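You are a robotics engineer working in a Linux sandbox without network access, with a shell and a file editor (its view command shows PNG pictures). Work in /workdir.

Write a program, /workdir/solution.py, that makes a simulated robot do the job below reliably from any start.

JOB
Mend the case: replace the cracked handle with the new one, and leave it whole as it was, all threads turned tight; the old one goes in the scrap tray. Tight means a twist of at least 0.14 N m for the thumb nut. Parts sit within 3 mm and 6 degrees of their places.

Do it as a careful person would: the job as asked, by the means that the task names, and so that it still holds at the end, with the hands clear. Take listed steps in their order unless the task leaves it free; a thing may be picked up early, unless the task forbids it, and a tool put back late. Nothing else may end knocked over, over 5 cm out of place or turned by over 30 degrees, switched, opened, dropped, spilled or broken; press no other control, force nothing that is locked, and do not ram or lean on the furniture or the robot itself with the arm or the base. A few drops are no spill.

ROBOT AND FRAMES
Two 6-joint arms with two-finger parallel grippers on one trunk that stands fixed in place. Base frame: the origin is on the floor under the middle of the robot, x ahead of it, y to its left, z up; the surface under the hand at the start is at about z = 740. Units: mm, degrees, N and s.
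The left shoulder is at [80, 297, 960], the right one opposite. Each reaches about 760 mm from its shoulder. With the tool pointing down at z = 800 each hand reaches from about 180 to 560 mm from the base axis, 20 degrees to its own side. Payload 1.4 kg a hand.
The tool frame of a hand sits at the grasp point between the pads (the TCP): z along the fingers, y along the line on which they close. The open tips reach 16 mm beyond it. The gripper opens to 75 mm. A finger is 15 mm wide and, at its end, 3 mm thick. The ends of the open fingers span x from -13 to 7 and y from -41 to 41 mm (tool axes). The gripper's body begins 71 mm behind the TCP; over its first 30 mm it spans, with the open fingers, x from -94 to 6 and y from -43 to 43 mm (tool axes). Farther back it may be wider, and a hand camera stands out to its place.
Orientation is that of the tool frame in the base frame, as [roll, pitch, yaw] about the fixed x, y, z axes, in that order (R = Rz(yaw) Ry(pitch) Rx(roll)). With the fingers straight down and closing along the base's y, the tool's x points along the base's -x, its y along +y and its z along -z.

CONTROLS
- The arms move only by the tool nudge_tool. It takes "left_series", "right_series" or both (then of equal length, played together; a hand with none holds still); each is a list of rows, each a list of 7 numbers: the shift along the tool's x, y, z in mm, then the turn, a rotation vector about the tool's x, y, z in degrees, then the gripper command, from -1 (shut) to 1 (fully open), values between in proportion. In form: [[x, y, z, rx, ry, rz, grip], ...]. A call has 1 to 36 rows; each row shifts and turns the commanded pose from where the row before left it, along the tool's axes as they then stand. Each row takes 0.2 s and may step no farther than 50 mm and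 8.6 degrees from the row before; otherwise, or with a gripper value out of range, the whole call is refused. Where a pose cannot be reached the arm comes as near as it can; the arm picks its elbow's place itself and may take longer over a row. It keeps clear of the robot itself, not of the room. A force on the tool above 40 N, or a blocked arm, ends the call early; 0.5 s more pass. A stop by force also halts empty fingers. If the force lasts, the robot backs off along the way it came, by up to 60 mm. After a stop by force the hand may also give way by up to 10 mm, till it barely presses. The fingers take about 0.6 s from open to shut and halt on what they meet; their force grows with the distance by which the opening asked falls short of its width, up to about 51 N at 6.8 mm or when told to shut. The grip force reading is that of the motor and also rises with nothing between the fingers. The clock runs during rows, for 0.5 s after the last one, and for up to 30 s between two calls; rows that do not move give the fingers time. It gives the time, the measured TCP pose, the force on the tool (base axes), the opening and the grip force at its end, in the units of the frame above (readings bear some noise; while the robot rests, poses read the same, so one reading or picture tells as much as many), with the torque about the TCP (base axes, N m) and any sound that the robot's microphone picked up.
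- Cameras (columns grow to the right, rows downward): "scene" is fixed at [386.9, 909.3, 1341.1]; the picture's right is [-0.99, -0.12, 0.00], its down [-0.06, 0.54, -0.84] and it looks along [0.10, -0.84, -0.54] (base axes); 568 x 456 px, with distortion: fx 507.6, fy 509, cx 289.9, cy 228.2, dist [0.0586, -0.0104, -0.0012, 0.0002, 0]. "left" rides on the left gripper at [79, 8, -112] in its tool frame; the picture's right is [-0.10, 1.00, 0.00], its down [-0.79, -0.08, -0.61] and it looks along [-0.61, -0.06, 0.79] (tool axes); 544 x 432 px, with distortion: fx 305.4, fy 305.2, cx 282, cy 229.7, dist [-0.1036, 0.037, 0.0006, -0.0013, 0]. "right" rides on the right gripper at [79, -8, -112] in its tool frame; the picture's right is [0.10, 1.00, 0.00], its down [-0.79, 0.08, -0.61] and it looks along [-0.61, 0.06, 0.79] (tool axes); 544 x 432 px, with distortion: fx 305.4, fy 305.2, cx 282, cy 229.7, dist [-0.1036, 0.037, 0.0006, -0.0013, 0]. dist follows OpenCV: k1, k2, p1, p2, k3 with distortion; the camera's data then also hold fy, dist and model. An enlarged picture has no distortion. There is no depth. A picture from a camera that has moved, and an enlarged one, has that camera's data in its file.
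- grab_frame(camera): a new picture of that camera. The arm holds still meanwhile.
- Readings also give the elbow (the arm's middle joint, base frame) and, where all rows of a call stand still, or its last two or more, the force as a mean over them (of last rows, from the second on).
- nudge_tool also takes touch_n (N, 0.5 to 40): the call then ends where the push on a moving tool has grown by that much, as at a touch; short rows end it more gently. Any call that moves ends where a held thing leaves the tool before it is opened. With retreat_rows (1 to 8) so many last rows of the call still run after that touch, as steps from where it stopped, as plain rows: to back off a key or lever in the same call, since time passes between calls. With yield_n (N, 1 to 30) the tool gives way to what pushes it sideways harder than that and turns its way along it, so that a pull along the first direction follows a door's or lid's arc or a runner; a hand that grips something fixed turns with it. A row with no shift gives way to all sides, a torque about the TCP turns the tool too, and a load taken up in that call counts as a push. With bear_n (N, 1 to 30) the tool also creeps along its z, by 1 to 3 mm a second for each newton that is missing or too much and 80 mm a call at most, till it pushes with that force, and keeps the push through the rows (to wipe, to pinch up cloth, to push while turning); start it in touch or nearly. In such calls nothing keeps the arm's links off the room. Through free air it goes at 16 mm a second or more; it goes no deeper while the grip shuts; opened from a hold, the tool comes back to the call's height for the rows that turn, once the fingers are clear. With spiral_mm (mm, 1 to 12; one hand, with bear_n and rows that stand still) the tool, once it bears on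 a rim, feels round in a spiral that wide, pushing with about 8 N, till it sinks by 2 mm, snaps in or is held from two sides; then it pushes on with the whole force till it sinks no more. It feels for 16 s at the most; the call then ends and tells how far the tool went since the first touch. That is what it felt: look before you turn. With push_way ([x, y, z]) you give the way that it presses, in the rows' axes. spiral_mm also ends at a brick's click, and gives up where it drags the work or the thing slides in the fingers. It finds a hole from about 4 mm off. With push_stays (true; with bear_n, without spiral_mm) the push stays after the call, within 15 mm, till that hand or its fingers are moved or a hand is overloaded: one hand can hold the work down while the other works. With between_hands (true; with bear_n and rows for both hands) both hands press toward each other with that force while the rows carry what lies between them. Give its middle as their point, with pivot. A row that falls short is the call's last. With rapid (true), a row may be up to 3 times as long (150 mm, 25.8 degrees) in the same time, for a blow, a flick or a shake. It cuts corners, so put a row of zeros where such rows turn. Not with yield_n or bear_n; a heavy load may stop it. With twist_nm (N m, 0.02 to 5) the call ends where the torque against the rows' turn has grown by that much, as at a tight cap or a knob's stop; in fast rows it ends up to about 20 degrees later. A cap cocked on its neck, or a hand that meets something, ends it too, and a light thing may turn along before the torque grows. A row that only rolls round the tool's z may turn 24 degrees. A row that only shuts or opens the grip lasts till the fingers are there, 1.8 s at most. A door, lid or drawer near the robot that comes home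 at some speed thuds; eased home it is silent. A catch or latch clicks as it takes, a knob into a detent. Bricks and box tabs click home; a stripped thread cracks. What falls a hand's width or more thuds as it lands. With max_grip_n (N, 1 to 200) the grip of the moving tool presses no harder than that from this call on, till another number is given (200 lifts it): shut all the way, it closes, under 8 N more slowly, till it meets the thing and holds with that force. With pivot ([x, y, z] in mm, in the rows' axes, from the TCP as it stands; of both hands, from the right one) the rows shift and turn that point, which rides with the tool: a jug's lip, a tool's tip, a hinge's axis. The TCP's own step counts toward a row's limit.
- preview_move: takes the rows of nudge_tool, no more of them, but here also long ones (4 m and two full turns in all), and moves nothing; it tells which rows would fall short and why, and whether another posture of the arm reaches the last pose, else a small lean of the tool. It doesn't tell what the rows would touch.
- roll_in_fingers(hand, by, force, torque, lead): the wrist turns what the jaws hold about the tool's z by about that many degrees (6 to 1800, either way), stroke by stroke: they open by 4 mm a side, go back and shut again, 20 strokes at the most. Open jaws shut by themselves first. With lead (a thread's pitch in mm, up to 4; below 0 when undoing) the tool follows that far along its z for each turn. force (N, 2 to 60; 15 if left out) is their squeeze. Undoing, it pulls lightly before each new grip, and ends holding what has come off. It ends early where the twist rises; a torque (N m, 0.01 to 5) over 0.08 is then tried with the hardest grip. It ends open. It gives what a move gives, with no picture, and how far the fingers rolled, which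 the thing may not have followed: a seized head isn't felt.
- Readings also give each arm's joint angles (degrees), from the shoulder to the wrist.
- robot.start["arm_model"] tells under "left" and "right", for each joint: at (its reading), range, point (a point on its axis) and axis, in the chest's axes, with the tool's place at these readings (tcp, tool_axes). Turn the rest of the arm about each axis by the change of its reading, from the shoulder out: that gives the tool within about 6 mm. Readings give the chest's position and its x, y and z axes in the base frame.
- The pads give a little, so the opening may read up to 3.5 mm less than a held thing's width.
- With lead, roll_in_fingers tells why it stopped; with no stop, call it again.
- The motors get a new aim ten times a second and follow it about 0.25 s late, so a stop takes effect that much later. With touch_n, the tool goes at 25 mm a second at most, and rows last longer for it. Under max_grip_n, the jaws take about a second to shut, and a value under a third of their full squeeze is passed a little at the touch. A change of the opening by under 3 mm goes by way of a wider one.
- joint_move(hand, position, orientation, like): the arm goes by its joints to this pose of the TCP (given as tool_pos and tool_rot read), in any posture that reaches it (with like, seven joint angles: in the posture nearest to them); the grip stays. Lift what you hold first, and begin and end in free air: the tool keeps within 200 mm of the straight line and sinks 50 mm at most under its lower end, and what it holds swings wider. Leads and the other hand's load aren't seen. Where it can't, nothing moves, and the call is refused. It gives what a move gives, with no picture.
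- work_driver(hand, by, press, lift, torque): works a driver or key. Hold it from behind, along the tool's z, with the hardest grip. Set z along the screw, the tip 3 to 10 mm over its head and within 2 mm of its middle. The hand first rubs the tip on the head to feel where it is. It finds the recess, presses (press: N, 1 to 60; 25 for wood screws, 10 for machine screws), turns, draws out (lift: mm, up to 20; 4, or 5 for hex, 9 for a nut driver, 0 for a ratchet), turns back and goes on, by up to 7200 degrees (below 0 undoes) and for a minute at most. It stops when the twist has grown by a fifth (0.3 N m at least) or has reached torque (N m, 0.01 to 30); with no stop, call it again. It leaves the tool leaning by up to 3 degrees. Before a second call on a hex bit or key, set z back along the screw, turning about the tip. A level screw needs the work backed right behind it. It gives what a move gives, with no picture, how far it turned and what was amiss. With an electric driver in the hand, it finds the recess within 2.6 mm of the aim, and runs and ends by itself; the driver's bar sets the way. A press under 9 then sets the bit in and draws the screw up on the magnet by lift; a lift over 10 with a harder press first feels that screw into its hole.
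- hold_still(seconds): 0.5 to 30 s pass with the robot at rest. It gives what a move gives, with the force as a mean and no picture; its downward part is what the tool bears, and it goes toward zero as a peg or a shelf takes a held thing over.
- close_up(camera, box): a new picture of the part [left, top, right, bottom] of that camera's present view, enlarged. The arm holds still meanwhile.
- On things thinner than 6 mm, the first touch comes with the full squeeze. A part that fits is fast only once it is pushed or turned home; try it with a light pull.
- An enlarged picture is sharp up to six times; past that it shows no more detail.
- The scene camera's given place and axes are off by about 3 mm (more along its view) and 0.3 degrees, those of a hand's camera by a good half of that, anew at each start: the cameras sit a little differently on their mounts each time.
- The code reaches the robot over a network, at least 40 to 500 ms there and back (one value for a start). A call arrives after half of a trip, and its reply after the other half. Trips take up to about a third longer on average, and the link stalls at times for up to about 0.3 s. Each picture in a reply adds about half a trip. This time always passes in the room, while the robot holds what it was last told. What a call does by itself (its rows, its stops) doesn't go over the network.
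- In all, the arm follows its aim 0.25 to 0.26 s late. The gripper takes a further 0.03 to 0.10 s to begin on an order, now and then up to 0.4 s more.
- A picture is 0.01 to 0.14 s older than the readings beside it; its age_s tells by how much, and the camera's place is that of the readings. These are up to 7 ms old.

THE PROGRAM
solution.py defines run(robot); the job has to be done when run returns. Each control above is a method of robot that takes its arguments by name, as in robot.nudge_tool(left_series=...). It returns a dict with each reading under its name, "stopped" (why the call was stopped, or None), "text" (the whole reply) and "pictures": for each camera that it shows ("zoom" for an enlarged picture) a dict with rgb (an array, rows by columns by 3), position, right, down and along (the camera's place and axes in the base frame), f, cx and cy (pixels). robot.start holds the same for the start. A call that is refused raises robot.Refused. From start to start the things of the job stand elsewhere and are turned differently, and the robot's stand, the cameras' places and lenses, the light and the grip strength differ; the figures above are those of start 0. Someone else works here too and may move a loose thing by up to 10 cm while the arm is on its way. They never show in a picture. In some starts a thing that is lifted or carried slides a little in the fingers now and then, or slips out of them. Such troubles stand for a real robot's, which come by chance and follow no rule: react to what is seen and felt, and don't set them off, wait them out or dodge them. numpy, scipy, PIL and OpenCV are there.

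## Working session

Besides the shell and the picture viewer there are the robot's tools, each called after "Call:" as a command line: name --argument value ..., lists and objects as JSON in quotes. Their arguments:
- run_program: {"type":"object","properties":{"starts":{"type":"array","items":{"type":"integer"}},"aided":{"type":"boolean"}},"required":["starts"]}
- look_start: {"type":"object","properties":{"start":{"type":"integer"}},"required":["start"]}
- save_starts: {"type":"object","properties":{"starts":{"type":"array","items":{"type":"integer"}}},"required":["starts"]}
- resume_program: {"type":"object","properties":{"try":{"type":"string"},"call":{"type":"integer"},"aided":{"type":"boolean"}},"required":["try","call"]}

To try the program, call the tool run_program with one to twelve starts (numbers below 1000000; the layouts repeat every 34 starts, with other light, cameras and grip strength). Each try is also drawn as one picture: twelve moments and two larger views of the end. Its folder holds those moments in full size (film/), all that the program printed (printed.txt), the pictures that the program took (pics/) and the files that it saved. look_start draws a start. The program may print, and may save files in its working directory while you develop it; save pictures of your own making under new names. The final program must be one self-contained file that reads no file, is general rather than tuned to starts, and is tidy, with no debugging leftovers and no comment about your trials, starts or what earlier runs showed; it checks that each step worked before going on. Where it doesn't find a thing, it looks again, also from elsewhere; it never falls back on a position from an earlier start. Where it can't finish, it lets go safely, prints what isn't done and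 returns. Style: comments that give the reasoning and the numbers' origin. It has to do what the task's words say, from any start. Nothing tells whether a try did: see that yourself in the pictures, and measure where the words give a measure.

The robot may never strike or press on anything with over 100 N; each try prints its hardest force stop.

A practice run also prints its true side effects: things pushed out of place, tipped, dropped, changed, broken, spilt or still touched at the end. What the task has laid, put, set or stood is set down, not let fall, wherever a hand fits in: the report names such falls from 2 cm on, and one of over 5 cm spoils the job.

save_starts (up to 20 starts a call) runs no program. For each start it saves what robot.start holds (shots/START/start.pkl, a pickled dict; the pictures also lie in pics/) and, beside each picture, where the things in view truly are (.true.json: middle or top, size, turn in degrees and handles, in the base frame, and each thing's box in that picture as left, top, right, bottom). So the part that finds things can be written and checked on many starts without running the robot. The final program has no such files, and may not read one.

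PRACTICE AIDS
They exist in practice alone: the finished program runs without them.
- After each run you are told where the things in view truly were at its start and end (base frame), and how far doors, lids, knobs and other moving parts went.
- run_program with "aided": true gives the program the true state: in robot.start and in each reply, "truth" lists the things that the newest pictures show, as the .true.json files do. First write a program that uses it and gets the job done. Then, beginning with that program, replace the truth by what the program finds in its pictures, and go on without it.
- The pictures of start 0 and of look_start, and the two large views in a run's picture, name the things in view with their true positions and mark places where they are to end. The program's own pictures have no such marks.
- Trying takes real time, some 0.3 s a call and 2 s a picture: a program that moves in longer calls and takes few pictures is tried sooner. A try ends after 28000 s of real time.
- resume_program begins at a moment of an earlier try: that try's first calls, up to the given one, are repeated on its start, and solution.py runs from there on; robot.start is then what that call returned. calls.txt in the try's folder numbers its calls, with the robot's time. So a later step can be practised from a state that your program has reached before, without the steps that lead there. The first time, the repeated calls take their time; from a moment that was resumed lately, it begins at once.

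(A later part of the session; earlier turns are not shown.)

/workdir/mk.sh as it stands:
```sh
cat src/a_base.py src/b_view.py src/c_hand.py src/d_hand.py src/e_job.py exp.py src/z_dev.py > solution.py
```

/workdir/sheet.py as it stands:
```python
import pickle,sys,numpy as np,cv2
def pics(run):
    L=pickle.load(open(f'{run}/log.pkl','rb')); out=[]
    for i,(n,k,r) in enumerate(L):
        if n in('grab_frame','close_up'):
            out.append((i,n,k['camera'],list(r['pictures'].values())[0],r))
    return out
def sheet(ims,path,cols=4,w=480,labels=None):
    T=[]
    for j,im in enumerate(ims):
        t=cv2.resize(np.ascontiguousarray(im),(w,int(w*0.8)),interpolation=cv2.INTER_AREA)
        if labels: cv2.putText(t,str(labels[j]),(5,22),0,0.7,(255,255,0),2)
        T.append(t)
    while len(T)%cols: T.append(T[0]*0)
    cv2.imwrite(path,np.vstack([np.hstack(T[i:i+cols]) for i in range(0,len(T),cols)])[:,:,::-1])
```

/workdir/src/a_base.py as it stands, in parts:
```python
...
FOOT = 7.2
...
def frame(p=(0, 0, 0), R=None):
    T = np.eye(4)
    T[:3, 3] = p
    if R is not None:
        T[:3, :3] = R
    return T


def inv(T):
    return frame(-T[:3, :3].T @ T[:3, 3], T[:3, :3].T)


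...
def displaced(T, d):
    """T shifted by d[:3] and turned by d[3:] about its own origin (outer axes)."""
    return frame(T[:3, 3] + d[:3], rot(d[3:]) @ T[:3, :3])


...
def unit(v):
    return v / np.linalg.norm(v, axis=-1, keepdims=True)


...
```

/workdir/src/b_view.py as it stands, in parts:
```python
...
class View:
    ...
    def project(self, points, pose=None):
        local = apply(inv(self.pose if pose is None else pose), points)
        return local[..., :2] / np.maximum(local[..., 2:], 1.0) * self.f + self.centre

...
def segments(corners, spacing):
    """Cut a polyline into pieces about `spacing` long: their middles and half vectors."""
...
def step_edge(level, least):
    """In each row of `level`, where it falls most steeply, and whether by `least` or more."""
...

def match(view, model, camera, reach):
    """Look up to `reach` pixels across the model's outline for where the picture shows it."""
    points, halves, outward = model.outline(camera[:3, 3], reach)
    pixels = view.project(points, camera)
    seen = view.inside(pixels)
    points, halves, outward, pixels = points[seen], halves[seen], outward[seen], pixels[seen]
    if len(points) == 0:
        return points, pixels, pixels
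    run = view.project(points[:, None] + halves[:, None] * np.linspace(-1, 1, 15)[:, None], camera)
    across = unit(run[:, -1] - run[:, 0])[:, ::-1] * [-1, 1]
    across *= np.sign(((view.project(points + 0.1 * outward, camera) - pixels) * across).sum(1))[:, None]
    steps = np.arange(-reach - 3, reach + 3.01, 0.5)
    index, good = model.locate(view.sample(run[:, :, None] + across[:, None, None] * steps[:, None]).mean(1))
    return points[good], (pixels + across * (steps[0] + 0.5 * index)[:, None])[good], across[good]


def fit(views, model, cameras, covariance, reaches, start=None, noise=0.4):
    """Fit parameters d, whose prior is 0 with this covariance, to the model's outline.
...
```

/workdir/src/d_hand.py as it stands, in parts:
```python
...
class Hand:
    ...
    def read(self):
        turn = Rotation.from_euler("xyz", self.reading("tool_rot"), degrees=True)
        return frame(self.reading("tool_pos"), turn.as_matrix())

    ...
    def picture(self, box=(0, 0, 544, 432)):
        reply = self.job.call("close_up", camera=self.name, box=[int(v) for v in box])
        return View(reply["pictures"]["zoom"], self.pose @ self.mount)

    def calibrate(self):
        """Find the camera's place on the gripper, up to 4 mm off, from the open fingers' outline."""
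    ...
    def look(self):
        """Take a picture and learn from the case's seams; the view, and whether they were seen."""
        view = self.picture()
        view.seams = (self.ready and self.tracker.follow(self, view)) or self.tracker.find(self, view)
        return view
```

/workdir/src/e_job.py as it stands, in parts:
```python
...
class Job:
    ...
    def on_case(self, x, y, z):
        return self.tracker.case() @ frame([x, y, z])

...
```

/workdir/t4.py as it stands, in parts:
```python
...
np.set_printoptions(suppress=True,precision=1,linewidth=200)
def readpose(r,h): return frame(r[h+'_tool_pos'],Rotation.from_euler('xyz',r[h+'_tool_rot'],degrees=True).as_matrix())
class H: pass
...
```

```bash
cd /workdir && for s in 2 0 14 8; do echo == $s; grep -E "^plan|^look [0-9]+ [0-9]+ " runs/010_start$s/trace.txt | cut -c1-260; done; grep -vE "pic" runs/010_start2/trace.txt | head -48 | cut -c1-220
```

```text
== 2
plan right 10 [np.float64(-72.00546723359739), np.float64(127.99453276640261)]
look 8 33 [  1.59   0.45  -1.67  -0.06  -0.2  -31.38] [('th', [415.0, 100.0, 853.0], -90.0, 0), ('th', [415.0, -100.0, 853.0], -90.0, 0), ('ca', [413.0, 0.0, 796.0], -90.0, 0)]
look 12 35 [  1.     0.52  -0.51  -0.24  -0.54 -30.89] [('th', [415.0, 100.0, 853.0], -90.0, 0), ('th', [415.0, -100.0, 853.0], -92.0, 0), ('ca', [413.0, 0.0, 796.0], -90.0, 0)]
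look 16 39 [  0.91   0.46  -0.43  -0.1   -0.42 -30.81] [('th', [415.0, 100.0, 853.0], -90.0, 0), ('th', [415.0, -100.0, 853.0], -95.0, 0), ('ca', [413.0, 0.0, 796.0], -90.0, 0)]
look 22 36 [  0.14   0.53  -0.94  -0.19  -0.18 -30.58] [('th', [415.0, 100.0, 853.0], -90.0, 0), ('th', [415.0, -100.0, 853.0], -98.0, 0), ('ca', [413.0, 0.0, 796.0], -90.0, 0)]
look 30 39 [ -1.28   0.55   0.26  -0.22  -0.26 -29.53] [('th', [415.0, 100.0, 853.0], -90.0, 0), ('th', [415.0, -100.0, 853.0], -101.0, 0), ('ca', [413.0, 0.0, 796.0], -90.0, 0)]
look 40 31 [ -1.45   0.6   -1.19  -0.3   -0.08 -29.85] [('th', [415.0, 100.0, 853.0], -90.0, 0), ('th', [415.0, -100.0, 853.0], -105.0, 0), ('ca', [413.0, 0.0, 796.0], -90.0, 0)]
look 200 31 [ -0.74   0.54  -1.17  -0.29  -0.35 -28.94] [('th', [415.0, 100.0, 853.0], -90.0, 0), ('th', [415.0, -100.0, 853.0], -116.0, 0), ('ca', [413.0, 0.0, 796.0], -90.0, 0)]
== 0
plan left 20 [np.float64(-86.84533476501184), np.float64(33.15466523498816)]
look 8 26 [  0.48   3.    -1.06  -0.04  -0.01 -31.45] [('th', [515.0, 250.0, 853.0], -90.0, 0), ('th', [515.0, 50.0, 853.0], -90.0, 0), ('ca', [514.0, 150.0, 796.0], -90.0, 0)]
look 12 25 [  0.11   3.36  -0.24   0.1   -0.01 -31.32] [('th', [515.0, 250.0, 853.0], -90.0, 0), ('th', [515.0, 50.0, 853.0], -92.0, 0), ('ca', [513.0, 150.0, 796.0], -90.0, 0)]
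look 16 26 [  1.04   1.99   0.69   0.16  -0.11 -31.38] [('th', [515.0, 250.0, 853.0], -90.0, 0), ('th', [515.0, 50.0, 853.0], -93.0, 0), ('ca', [513.0, 150.0, 796.0], -90.0, 0)]
look 22 25 [  0.39   2.69  -1.84   0.12  -0.2  -30.52] [('th', [515.0, 250.0, 853.0], -90.0, 0), ('th', [515.0, 50.0, 853.0], -97.0, 0), ('ca', [513.0, 150.0, 796.0], -90.0, 0)]
look 30 28 [  1.07   1.59  -0.41   0.3   -0.36 -30.44] [('th', [515.0, 250.0, 853.0], -90.0, 0), ('th', [515.0, 50.0, 853.0], -101.0, 0), ('ca', [514.0, 150.0, 796.0], -90.0, 0)]
look 40 27 [  2.65  -0.74   0.31   0.22  -0.89 -31.08] [('th', [515.0, 250.0, 853.0], -90.0, 0), ('th', [515.0, 50.0, 853.0], -107.0, 0), ('ca', [514.0, 150.0, 796.0], -90.0, 0)]
look 200 28 [  1.46   1.22  -1.32  -0.06  -0.32 -29.83] [('th', [515.0, 250.0, 853.0], -90.0, 0), ('th', [515.0, 50.0, 853.0], -115.0, 0), ('ca', [514.0, 150.0, 796.0], -90.0, 0)]
== 14
plan left 30 [np.float64(-93.20938287844447), np.float64(26.79061712155552)]
look 8 0 [  2.65   2.84  -2.37   0.05   0.19 -31.33] [('th', [515.0, 200.0, 853.0], -90.0, 0), ('th', [515.0, 0.0, 853.0], -90.0, 0), ('ca', [513.0, 100.0, 796.0], -90.0, 0)]
look 12 25 [  3.42   0.8    2.04  -0.26  -0.31 -31.32] [('th', [515.0, 200.0, 853.0], -90.0, 0), ('th', [515.0, 0.0, 853.0], -92.0, 0), ('ca', [513.0, 100.0, 796.0], -90.0, 0)]
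look 16 25 [  3.54   0.53   0.93  -0.04  -0.02 -31.33] [('th', [515.0, 200.0, 853.0], -90.0, 0), ('th', [515.0, 0.0, 853.0], -94.0, 0), ('ca', [513.0, 100.0, 796.0], -90.0, 0)]
look 22 20 [  3.24   0.66   0.78  -0.06  -0.01 -31.03] [('th', [515.0, 200.0, 853.0], -90.0, 0), ('th', [515.0, 0.0, 853.0], -96.0, 0), ('ca', [513.0, 100.0, 796.0], -90.0, 0)]
look 30 0 [  1.4    2.95  -1.54   0.03   0.97 -30.04] [('th', [515.0, 200.0, 853.0], -90.0, 0), ('th', [515.0, 0.0, 853.0], -101.0, 0), ('ca', [513.0, 100.0, 796.0], -90.0, 0)]
look 40 0 [  0.74   3.64  -0.11   0.12   0.92 -29.9 ] [('th', [515.0, 200.0, 853.0], -90.0, 0), ('th', [515.0, 0.0, 853.0], -104.0, 0), ('ca', [513.0, 100.0, 796.0], -90.0, 0)]
look 200 16 [  1.19   3.8    0.     0.47   1.36 -29.76] [('th', [515.0, 200.0, 853.0], -90.0, 0), ('th', [515.0, 0.0, 853.0], -115.0, 0), ('ca', [513.0, 100.0, 796.0], -90.0, 0)]
== 8
plan right 10 [np.float64(-78.66462666489613), np.float64(121.33537333510387)]
look 8 36 [  0.71   0.48  -0.73   0.36   0.34 -31.22] [('th', [465.0, 50.0, 853.0], -90.0, 0), ('th', [465.0, -150.0, 853.0], -90.0, 0), ('ca', [464.0, -50.0, 796.0], -90.0, 0)]
look 12 33 [  0.32   0.66  -1.13  -0.03   0.23 -31.02] [('th', [465.0, 50.0, 853.0], -90.0, 0), ('th', [465.0, -150.0, 853.0], -91.0, 0), ('ca', [464.0, -50.0, 796.0], -90.0, 0)]
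look 16 37 [  0.52   0.63   0.3   -0.11   0.33 -31.23] [('th', [465.0, 50.0, 853.0], -90.0, 0), ('th', [465.0, -150.0, 853.0], -93.0, 0), ('ca', [464.0, -50.0, 796.0], -90.0, 0)]
look 22 38 [  1.37   0.47  -0.76  -0.06   0.21 -30.54] [('th', [465.0, 50.0, 853.0], -90.0, 0), ('th', [465.0, -150.0, 853.0], -97.0, 0), ('ca', [464.0, -50.0, 796.0], -90.0, 0)]
look 30 38 [  1.73   0.35  -0.27   0.06   0.43 -30.59] [('th', [465.0, 50.0, 853.0], -90.0, 0), ('th', [465.0, -150.0, 853.0], -101.0, 0), ('ca', [463.0, -50.0, 796.0], -90.0, 0)]
look 40 36 [  0.5    0.66  -1.25  -0.34   0.59 -29.8 ] [('th', [465.0, 50.0, 853.0], -90.0, 0), ('th', [465.0, -150.0, 853.0], -103.0, 0), ('ca', [463.0, -50.0, 796.0], -90.0, 0)]
look 200 38 [  2.05   0.41  -0.59  -0.31   0.22 -29.49] [('th', [465.0, 50.0, 853.0], -90.0, 0), ('th', [465.0, -150.0, 853.0], -114.0, 0), ('ca', [463.0, -50.0, 796.0], -90.0, 0)]
#1 nudge_ r  t 1.4 [261.2, -300.1, 999.9] [-179.8, -0.1, 179.8] F [3.0, 0.2, 1.3] M -0.05 gap 75.1 0.0  
#2 nudge_ l  t 2.7 [333.4, 71.1, 1048.1] [-179.9, 19.7, 179.9] F [-4.0, 4.6, -4.9] M -0.07 gap 74.7 0.1  
plan right 10 [np.float64(-72.00546723359739), np.float64(127.99453276640261)]
#5 nudge_ l  t 6.5 [259.0, 298.9, 1002.6] [179.8, -0.3, -179.9] F [4.1, -1.0, 1.7] M 0.04 gap 74.7 0.0  
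#6 nudge_ r  t 8.3 [332.5, -70.9, 1051.5] [179.6, 20.0, -179.9] F [-3.8, -5.2, -4.1] M 0.09 gap 75.1 0.0  
#9 nudge_ r  t 11.5 [411.9, -95.8, 921.0] [177.2, 11.7, -156.7] F [-6.8, -3.1, -1.3] M -0.04 gap 33.4 0.0  
look 51 [ 0.84  0.05 53.08 -0.05 -0.31  0.1 ]
#11 nudge_ r  t 12.5 [411.6, -95.3, 894.1] [177.1, 11.7, -156.7] F [1.4, 1.4, 1.4] M 0.0 gap 33.4 0.1  
look 46 [ 0.42 -0.18 25.71 -0.11 -0.21  0.1 ]
#13 nudge_ r  t 14.2 [412.7, -94.4, 870.8] [176.8, 11.7, -156.8] F [0.1, 0.8, 1.3] M 0.0 gap 33.4 0.0  
look 36 [ 1.59  0.3   2.54  0.21 -0.26  0.12]
#15 nudge_ r  t 15.2 [411.1, -94.4, 868.6] [176.8, 11.5, -157.1] F [-0.2, -0.9, 1.1] M -0.01 gap 33.4 0.0  
#17 nudge_ r {'max_grip_n': 8} t 17.1 [410.6, -94.5, 866.3] [176.7, 11.1, -157.1] F [-5.8, -2.8, -0.4] M -0.03 gap 19.4 20.3  
look 38 [-0.17 -0.01 -1.8   0.05  0.26 -0.27] [('th', [415.0, 100.0, 853.0], -90.0, 0), ('th', [415.0, -100.0, 853.0], -90.0, 0), ('ca', [413.0, 0.0, 796.0], -90.0, 0)]
#19 hold_s r {'seconds': 0.5} t 18.4 [410.6, -94.3, 866.5] [176.7, 11.1, -157.1] F [0.8, -0.3, 0.7] M 0.01 gap 19.5 11.2  
#20 nudge_ r  t 19.5 [411.0, -94.1, 866.8] [176.9, 11.1, -160.1] F [-2.2, -2.4, 0.5] M 0.06 gap 19.3 11.2  
#21 nudge_ r  t 20.5 [411.5, -94.3, 866.5] [176.8, 11.0, -164.3] F [-1.6, -1.7, -0.3] M 0.08 gap 19.2 10.2  
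#22 nudge_ r  t 21.6 [412.1, -94.1, 866.7] [176.7, 10.9, -168.5] F [-0.3, 0.5, 0.0] M 0.06 gap 19.2 8.6  
#23 nudge_ r  t 22.6 [412.5, -93.7, 866.8] [176.7, 10.9, -171.9] F [1.2, -0.2, -0.1] M 0.07 gap 19.2 9.0  
#24 nudge_ r  t 23.6 [413.3, -93.8, 866.6] [176.7, 10.9, -176.2] F [-1.2, -0.9, -0.2] M 0.14 gap 19.1 10.2  
#25 nudge_ r  t 24.7 [413.5, -94.0, 866.6] [176.7, 10.7, 180.0] F [-0.5, -1.3, -0.5] M 0.1 gap 19.2 11.4  
#26 nudge_ r  t 25.7 [413.8, -94.1, 866.6] [176.6, 10.3, 175.6] F [-0.1, 0.1, 0.3] M 0.06 gap 19.1 11.5  
#27 nudge_ r  t 26.8 [414.5, -94.0, 866.5] [176.6, 10.3, 171.6] F [-1.8, -1.3, 0.9] M 0.03 gap 19.1 11.4  
#28 hold_s r {'seconds': 0.5} t 27.9 [414.2, -93.5, 866.5] [176.5, 10.3, 171.7] F [1.0, -0.5, -0.6] M 0.06 gap 19.1 11.8  
look 8 33 [  1.59   0.45  -1.67  -0.06  -0.2  -31.38] [('th', [415.0, 100.0, 853.0], -90.0, 0), ('th', [415.0, -100.0, 853.0], -90.0, 0), ('ca', [413.0, 0.0, 796.0], -90.0, 0)]
#30 nudge_ r  t 29.2 [413.3, -93.6, 866.2] [176.5, 10.2, 171.4] F [1.0, 1.1, 0.3] M 0.0 gap 34.5 0.0  
#31 nudge_ r  t 31.0 [410.6, -95.7, 866.1] [177.1, 11.1, -157.3] F [-2.6, -1.2, -1.0] M -0.02 gap 34.5 0.0  
#33 nudge_ r  t 32.1 [411.3, -94.1, 866.3] [177.0, 11.4, -156.7] F [1.1, 0.6, 0.8] M -0.04 gap 34.5 0.0  
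#34 nudge_ r  t 33.0 [410.2, -93.5, 865.6] [177.0, 11.3, -156.6] F [-3.0, -3.2, -0.6] M 0.03 gap 34.5 0.0  
#35 nudge_ r  t 33.8 [409.4, -94.4, 866.8] [176.8, 11.0, -156.7] F [1.1, -0.6, -0.9] M 0.02 gap 34.5 0.0  
#36 nudge_ r  t 34.7 [409.9, -93.7, 867.9] [176.7, 11.1, -156.7] F [0.0, -0.3, -0.5] M 0.0 gap 34.5 0.0  
#37 nudge_ r {'max_grip_n': 12} t 36.5 [410.2, -93.8, 868.4] [176.9, 11.3, -156.6] F [2.5, 1.0, 0.0] M 0.0 gap 19.3 12.9  
look 37 [-0.25  0.01 -0.47 -0.14  0.13  0.08] [('th', [415.0, 100.0, 853.0], -90.0, 0), ('th', [415.0, -100.0, 853.0], -90.0, 0), ('ca', [413.0, 0.0, 796.0], -90.0, 0)]
#39 hold_s r {'seconds': 0.5} t 37.9 [410.2, -93.8, 868.3] [176.9, 11.2, -156.6] F [2.7, 1.4, -0.2] M 0.0 gap 19.3 13.0  
#40 nudge_ r  t 39.1 [411.4, -94.5, 867.7] [177.0, 11.2, -160.1] F [2.2, 0.1, 2.3] M 0.1 gap 19.3 12.7  
#41 nudge_ r  t 40.1 [411.6, -94.3, 867.8] [176.8, 11.3, -164.0] F [-1.1, -1.1, 0.5] M 0.03 gap 19.0 12.4  
#42 nudge_ r  t 41.2 [412.2, -94.0, 867.9] [176.8, 11.2, -168.1] F [0.0, -0.2, 0.2] M 0.04 gap 18.9 11.4  
#43 nudge_ r  t 42.2 [412.7, -93.6, 868.1] [176.7, 11.2, -171.4] F [3.0, 2.0, 1.3] M 0.1 gap 18.9 11.2  
#44 nudge_ r  t 43.3 [413.5, -93.5, 868.0] [176.6, 11.2, -175.7] F [1.7, 1.0, 2.1] M 0.09 gap 19.0 11.8  
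#45 nudge_ r  t 44.3 [413.6, -93.7, 867.8] [176.5, 11.0, -179.9] F [-1.1, -0.6, 0.5] M 0.09 gap 19.4 13.1  
#46 nudge_ r  t 45.4 [414.3, -94.5, 868.3] [176.6, 10.8, 176.1] F [4.9, 2.2, 2.7] M 0.06 gap 19.5 13.0  
#47 nudge_ r  t 46.4 [414.3, -94.6, 867.9] [176.8, 10.6, 172.1] F [-2.3, -1.9, 1.3] M 0.17 gap 19.5 13.8  
#48 hold_s r {'seconds': 0.5} t 47.5 [413.6, -93.7, 867.8] [176.7, 10.6, 172.1] F [0.9, 0.1, 0.0] M 0.09 gap 19.5 13.1  
look 12 35 [  1.     0.52  -0.51  -0.24  -0.54 -30.89] [('th', [415.0, 100.0, 853.0], -90.0, 0), ('th', [415.0, -100.0, 853.0], -92.0, 0), ('ca', [413.0, 0.0, 796.0], -90.0, 0)]
#50 nudge_ r  t 49.0 [413.7, -93.7, 867.9] [176.7, 10.6, 171.8] F [1.1, 0.3, 0.5] M 0.08 gap 34.4 0.1  
#51 nudge_ r  t 50.8 [410.7, -96.6, 866.1] [177.1, 11.2, -157.1] F [0.6, -0.1, -0.4] M -0.07 gap 34.4 0.2  
#53 nudge_ r  t 51.9 [409.8, -94.6, 866.5] [176.9, 11.2, -156.9] F [-1.7, -1.5, -0.6] M -0.03 gap 34.4 0.1  
#54 nudge_ r  t 52.7 [410.5, -93.7, 868.1] [176.6, 11.3, -156.7] F [0.0, -1.1, 0.9] M -0.03 gap 34.4 0.1  
```

```bash
cd /workdir && ls -la --time-style=full-iso runs/010_start2 | head; cat > t5.py <<'E'
import pickle,numpy as np
for s in (2,0,14,8):
    L=pickle.load(open(f'runs/010_start{s}/log.pkl','rb')); print('==',s); row=None
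    for i,(n,k,r) in enumerate(L):
        if 'max_grip_n' in k:
            h='left' if 'left_series' in k else 'right'
            print(k['max_grip_n'],'M',[L[i+2+m][2][h+'_moment'][2] for m in range(10)],'grip',L[i+11][2][h+'_finger_force'],'gap',L[i+11][2][h+'_finger_gap'],[l for m in range(12) for l in L[i+m][2]['text'].split('\n') if 'sound' in l or 'crack' in l or 'hear' in l])
E
python t5.py; python -c "
from sheet import *
P=pics('runs/010_start14'); Q=pics('runs/010_start0');R=pics('runs/010_start2')
sheet([p[3]['rgb'] for p in P[2:8]+Q[2:8]+R[4:10]],'v/a.png',cols=6,w=330,labels=[p[0] for p in P[2:8]+Q[2:8]+R[4:10]])"
```

```text
total 23908
drwxr-xr-x  4 agent agent     4096 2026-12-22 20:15:51.871545896 +0000 .
drwxr-xr-x 24 agent agent     4096 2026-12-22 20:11:43.691536825 +0000 ..
-rw-r--r--  1 agent agent     3038 1970-01-01 00:00:00.000000000 +0000 calls.txt
drwxr-xr-x  2 agent agent     4096 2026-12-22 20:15:51.819545894 +0000 film
-rw-r--r--  1 agent agent  1149584 1970-01-01 00:00:00.000000000 +0000 film.png
-rw-r--r--  1 agent agent 23258390 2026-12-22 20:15:40.751545489 +0000 log.pkl
drwxr-xr-x  2 agent agent     4096 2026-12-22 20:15:37.132241543 +0000 pics
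-rw-r--r--  1 agent agent        0 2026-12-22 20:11:44.117862722 +0000 printed.txt
-rw-r--r--  1 agent agent    29887 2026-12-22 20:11:43.697562757 +0000 solution.py
== 2
8 M [0.01, 0.06, 0.08, 0.06, 0.07, 0.14, 0.1, 0.06, 0.03, 0.06] grip 11.8 gap 19.1 []
12 M [0.0, 0.1, 0.03, 0.04, 0.1, 0.09, 0.09, 0.06, 0.17, 0.09] grip 13.1 gap 19.5 []
16 M [0.01, 0.01, 0.04, 0.04, 0.19, 0.23, 0.19, 0.07, 0.08, 0.12] grip 16.6 gap 19.3 []
22 M [0.06, 0.1, 0.2, 0.17, 0.08, 0.17, 0.17, 0.19, 0.13, 0.17] grip 22.0 gap 18.9 []
30 M [0.02, 0.19, 0.25, 0.13, 0.17, 0.08, 0.17, 0.26, 0.36, 0.25] grip 29.8 gap 18.8 []
40 M [0.04, 0.41, 0.3, 0.29, 0.19, 0.14, 0.12, 0.18, 0.35, 0.25] grip 35.8 gap 18.2 []
200 M [0.07, 0.32, 0.4, 0.52, 0.55, 0.72, 0.48, 0.42, 0.43, 0.31] grip 52.9 gap 18.8 []
== 0
8 M [0.02, 0.05, 0.05, 0.11, -0.01, 0.09, 0.07, 0.13, 0.11, 0.05] grip 10.4 gap 19.5 []
12 M [0.0, 0.1, 0.05, 0.06, 0.01, 0.1, 0.08, 0.18, 0.18, 0.08] grip 13.2 gap 19.2 []
16 M [0.01, 0.07, 0.09, 0.08, 0.05, 0.06, 0.11, 0.18, 0.13, 0.1] grip 15.6 gap 19.4 []
22 M [0.01, 0.11, 0.11, 0.03, 0.06, 0.11, 0.24, 0.16, 0.18, 0.16] grip 18.7 gap 19.3 []
30 M [0.01, 0.2, 0.25, 0.18, 0.18, 0.16, 0.12, 0.27, 0.17, 0.18] grip 28.4 gap 18.7 []
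40 M [0.02, 0.2, 0.28, 0.5, 0.32, 0.38, 0.22, 0.3, 0.13, 0.12] grip 38.7 gap 18.8 []
200 M [0.0, 0.24, 0.38, 0.39, 0.4, 0.62, 0.47, 0.26, 0.36, 0.32] grip 50.5 gap 18.8 []
== 14
8 M [0.02, 0.14, 0.05, 0.1, 0.14, 0.13, 0.19, 0.07, 0.1, 0.05] grip 11.0 gap 19.4 []
12 M [-0.02, 0.07, 0.07, 0.08, 0.23, 0.15, 0.11, 0.12, 0.03, 0.07] grip 13.8 gap 19.1 []
16 M [0.01, 0.05, 0.06, 0.11, 0.07, 0.09, 0.12, 0.12, 0.18, 0.08] grip 16.1 gap 19.2 []
22 M [-0.01, 0.1, 0.13, 0.06, 0.12, 0.22, 0.32, 0.13, 0.1, 0.11] grip 21.2 gap 19.4 []
30 M [-0.02, 0.15, 0.17, 0.21, 0.08, 0.14, 0.14, 0.24, 0.22, 0.19] grip 29.6 gap 18.7 []
40 M [0.04, 0.27, 0.25, 0.22, 0.14, 0.3, 0.1, 0.26, 0.31, 0.25] grip 34.5 gap 18.7 []
200 M [0.02, 0.37, 0.44, 0.44, 0.57, 0.43, 0.39, 0.42, 0.24, 0.22] grip 51.9 gap 18.5 []
== 8
8 M [-0.05, 0.06, 0.11, 0.12, 0.15, 0.09, 0.07, 0.01, 0.07, 0.06] grip 9.8 gap 19.3 []
12 M [0.05, 0.0, 0.17, 0.11, 0.12, 0.05, 0.12, 0.01, 0.04, 0.05] grip 11.8 gap 19.1 []
16 M [-0.05, 0.08, 0.15, 0.1, 0.1, 0.21, 0.1, 0.03, 0.13, 0.05] grip 14.3 gap 19.4 []
22 M [0.02, 0.08, 0.04, 0.06, 0.26, 0.19, 0.09, 0.07, 0.11, 0.12] grip 20.7 gap 19.3 []
30 M [0.0, 0.13, 0.11, 0.08, 0.11, 0.19, 0.31, 0.23, 0.28, 0.13] grip 28.8 gap 19.1 []
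40 M [0.01, 0.18, 0.13, 0.21, 0.1, 0.21, 0.27, 0.24, 0.24, 0.22] grip 33.4 gap 19.2 []
200 M [0.04, 0.29, 0.38, 0.42, 0.48, 0.53, 0.33, 0.3, 0.28, 0.28] grip 55.8 gap 18.5 []
```

View /workdir/v/a.png

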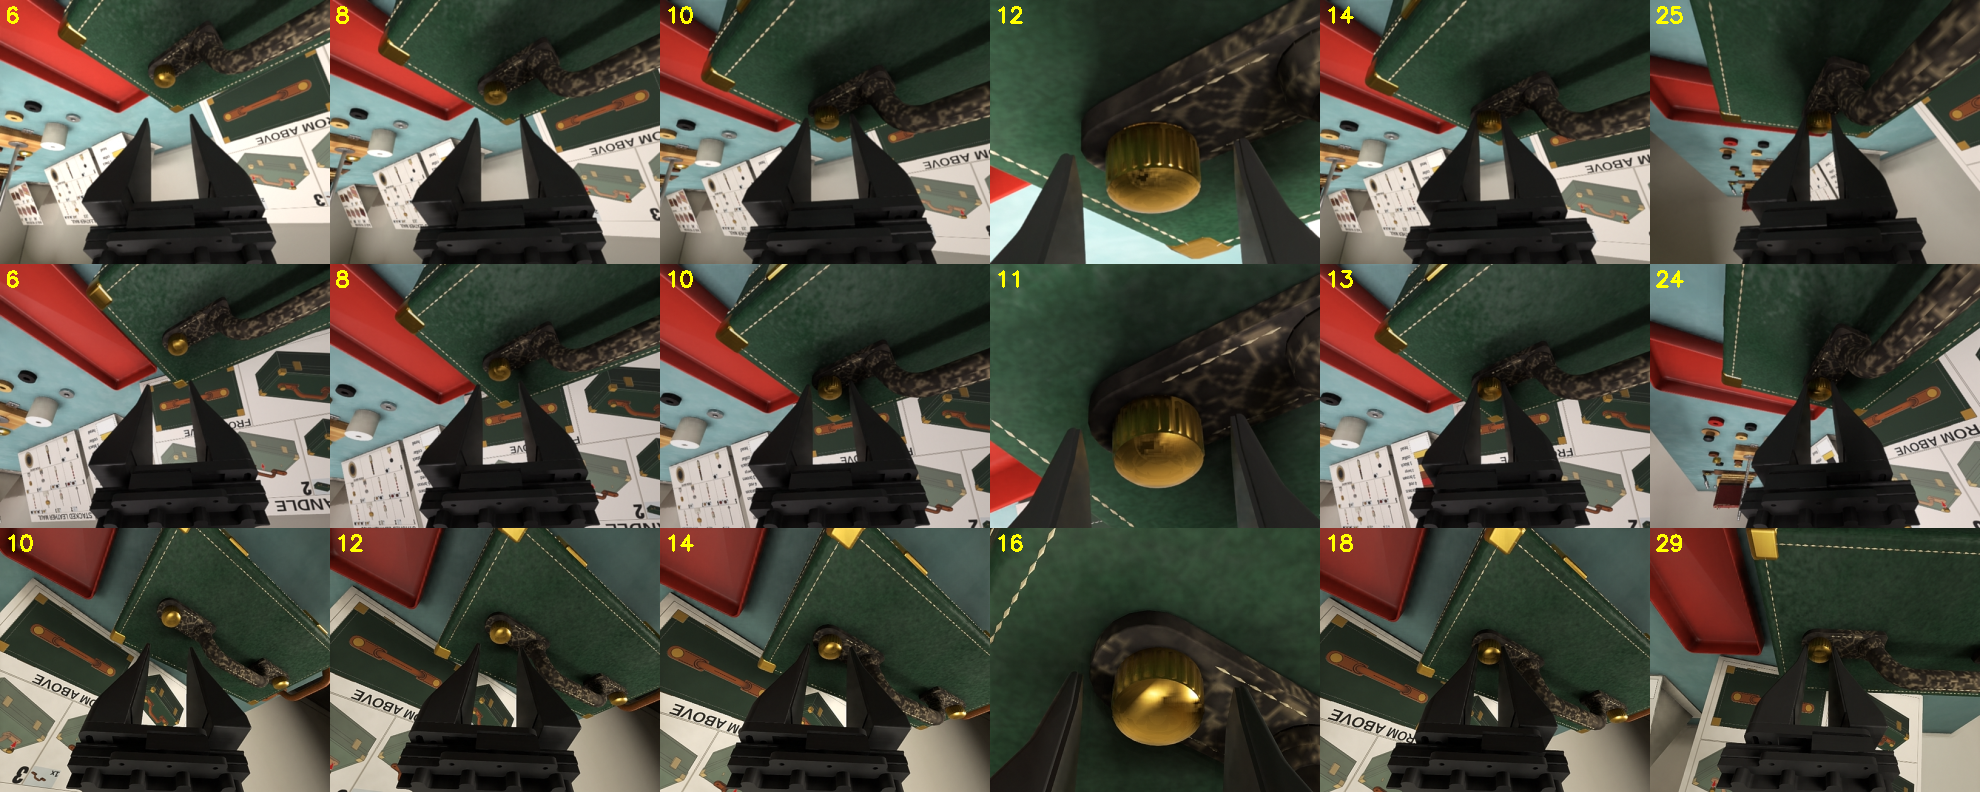

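View /workdir/runs/010_start0/film.png

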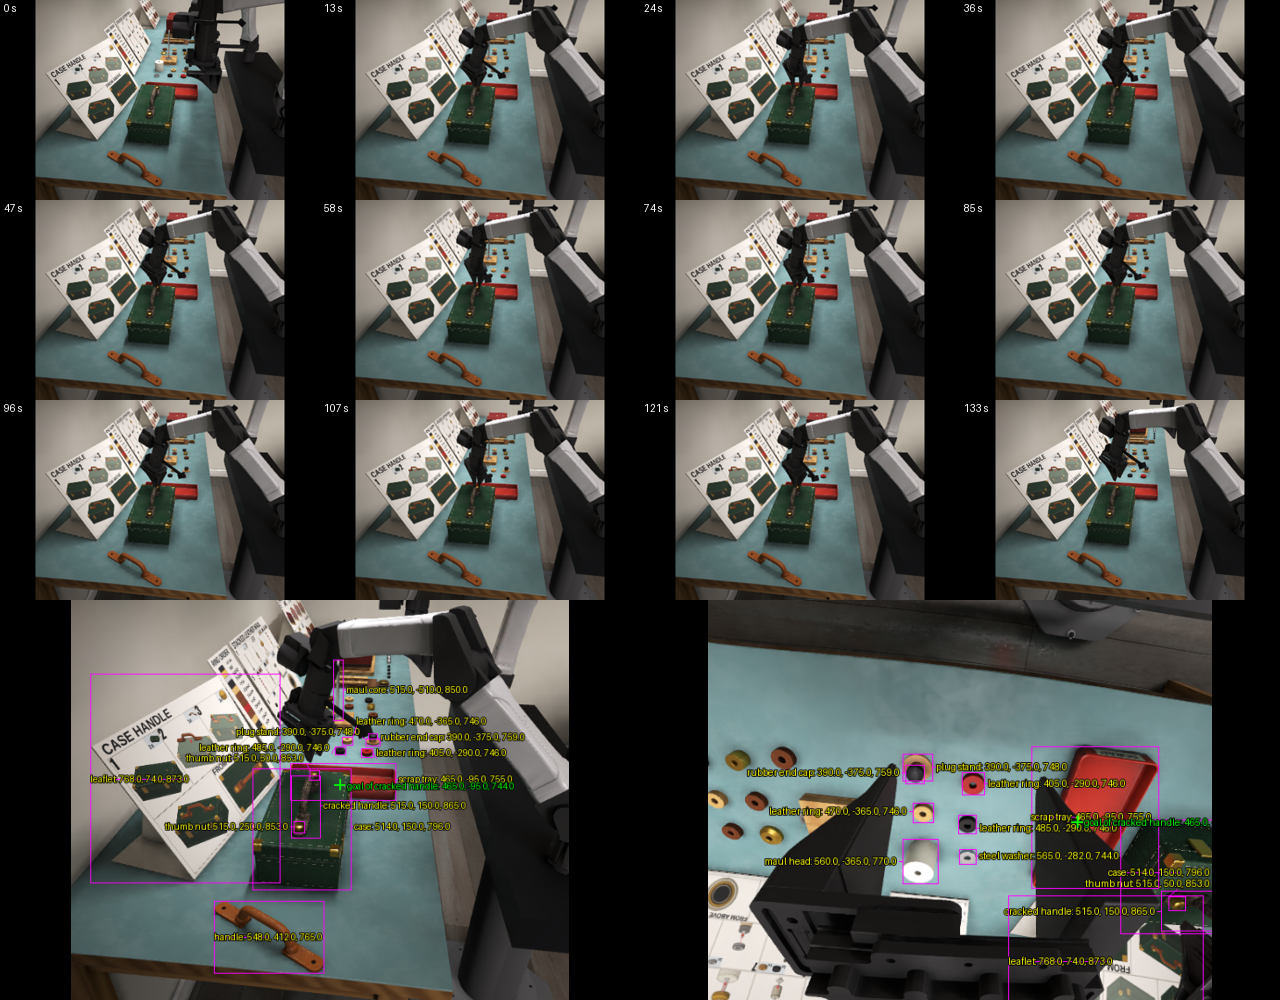

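```bash
cd /workdir && python - <<'E'
s=open('src/b_view.py').read()
s=s.replace('''def match(view, model''','''class Solids:
    """A thing made of convex parts (their corners), known by its colour against all else."""

    def __init__(self, parts, level, least, spacing):
        self.parts, self.level, self.least, self.spacing = parts, level, least, spacing

    def outline(self, eye, reach):
        along = unit(np.vstack(self.parts).mean(0) - eye)
        axes = np.linalg.svd(along[None])[2][1:]

        def flat(points):
            return ((points - eye) @ axes.T / ((points - eye) @ along)[:, None] * 1000).astype(np.float32)

        rims = [part[cv2.convexHull(flat(part), returnPoints=False)[:, 0]] for part in self.parts]
        result = []
        for rim in rims:
            points, halves = segments(np.vstack([rim, rim[:1]]), self.spacing)
            # Pieces seen end on give no direction; those in front of another part, no edge.
            clear = np.linalg.norm(np.cross(halves, unit(points - eye)), axis=1) > 0.12 * self.spacing
            for other in rims:
                if other is not rim:
                    contour = flat(other)
                    clear &= np.array([cv2.pointPolygonTest(contour, p.tolist(), True) < -2 for p in flat(points)])
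            result.append((points[clear], halves[clear], points[clear] - rim.mean(0)))
        return [np.vstack(part) for part in zip(*result)]

    def locate(self, profile):
        return step_edge(self.level(profile), self.least)


def ring(radius, z, count=24):
    angles = np.linspace(0, 2 * np.pi, count, endpoint=False)
    return np.stack([radius * np.cos(angles), radius * np.sin(angles), np.full(count, z)], 1)


def brassiness(rgb):
    r, g, b = np.moveaxis(np.log(rgb + 6), -1, 0)
    return np.clip(np.minimum(r - b, 1.5 * (g - b)), 0, 0.9)


NUT_PROFILE = [(10, 0), (10, 10), (8.3, 12), (5, 13.4), (1, 14)]
NUT = Solids([np.vstack([ring(r, z) for r, z in NUT_PROFILE])], brassiness, 0.25, 2.5)


def match(view, model''')
open('src/b_view.py','w').write(s)
E
cat > dev.py <<'E'
from sheet import *
import time,json
from scipy.optimize import least_squares
for f in ('a_base','b_view','c_hand','d_hand','e_job'): exec(open(f'/workdir/src/{f}.py').read())
np.set_printoptions(suppress=True,precision=2,linewidth=200)
def readpose(r,h): return frame(r[h+'_tool_pos'],Rotation.from_euler('xyz',r[h+'_tool_rot'],degrees=True).as_matrix())
class Fake:
    def __init__(s,st): s.start=st
def replay(run,upto=10**9):
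    """yield (idx, hand, view, job) for each picture, with the tracker following"""
    L=pickle.load(open(run+'/log.pkl','rb')); j=Job(Fake(L[0][2])); cal=set()
    for i,(n,k,r) in enumerate(L[:upto]):
        if i==0: continue
        j.readings.update(r)
        if n=='close_up' and k['camera']!='scene':
            h=getattr(j,k['camera']); j.call=lambda *a,**kk: r
            if k['box']==[150,130,410,338] and not h.ready: h.calibrate(); continue
            if k['box']==[0,0,544,432]:
                v=h.look(); h.ready=h.ready or bool(v.seams)
            else: v=h.picture(); v.seams=None
            yield i,h,v,j
def draw(v,model,cam,col=(255,0,0),im=None,g=0.6,up=1):
    if im is None: im=cv2.resize((255*(v.rgb/255)**g).astype(np.uint8),None,fx=up,fy=up,interpolation=cv2.INTER_CUBIC)
    for p in (v.project(model.outline(cam[:3,3],2)[0],cam)+.5)*up-.5:
        if np.abs(p).max()<5000: cv2.circle(im,tuple(int(round(c*16)) for c in p),20,col,-1,cv2.LINE_AA,4)
    return im
E
cat > t6.py <<'E'
exec(open('dev.py').read())
ims=[]
for s in (2,0,14,8):
    for i,h,v,j in replay(f'runs/010_start{s}',20):
        if v.seams is None:
            N=j.on_case(0,-100,FOOT)
            d,C,m=fit([v],NUT,lambda d:[inv(displaced(N,np.r_[d,0,0,0]))@v.pose],np.diag([4,4,.01]),(24,10,4),noise=1.2)
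            print(s,d,np.sqrt(np.diag(C)),len(m))
            ims.append(draw(v,NUT,inv(displaced(N,np.r_[d,0,0,0]))@v.pose)); b=(brassiness(v.rgb)*280).astype(np.uint8); ims.append(np.dstack([b]*3))
sheet(ims,'v/a.png',4,480)
E
python t6.py
```

```text
2 [-0.86  0.25  0.  ] [0.1  0.08 0.1 ] 16
0 [-0.48  0.8   0.01] [0.13 0.09 0.1 ] 22
14 [-0.76  0.44  0.01] [0.17 0.14 0.1 ] 26
8 [-0.06  0.43  0.01] [0.15 0.09 0.1 ] 15
```

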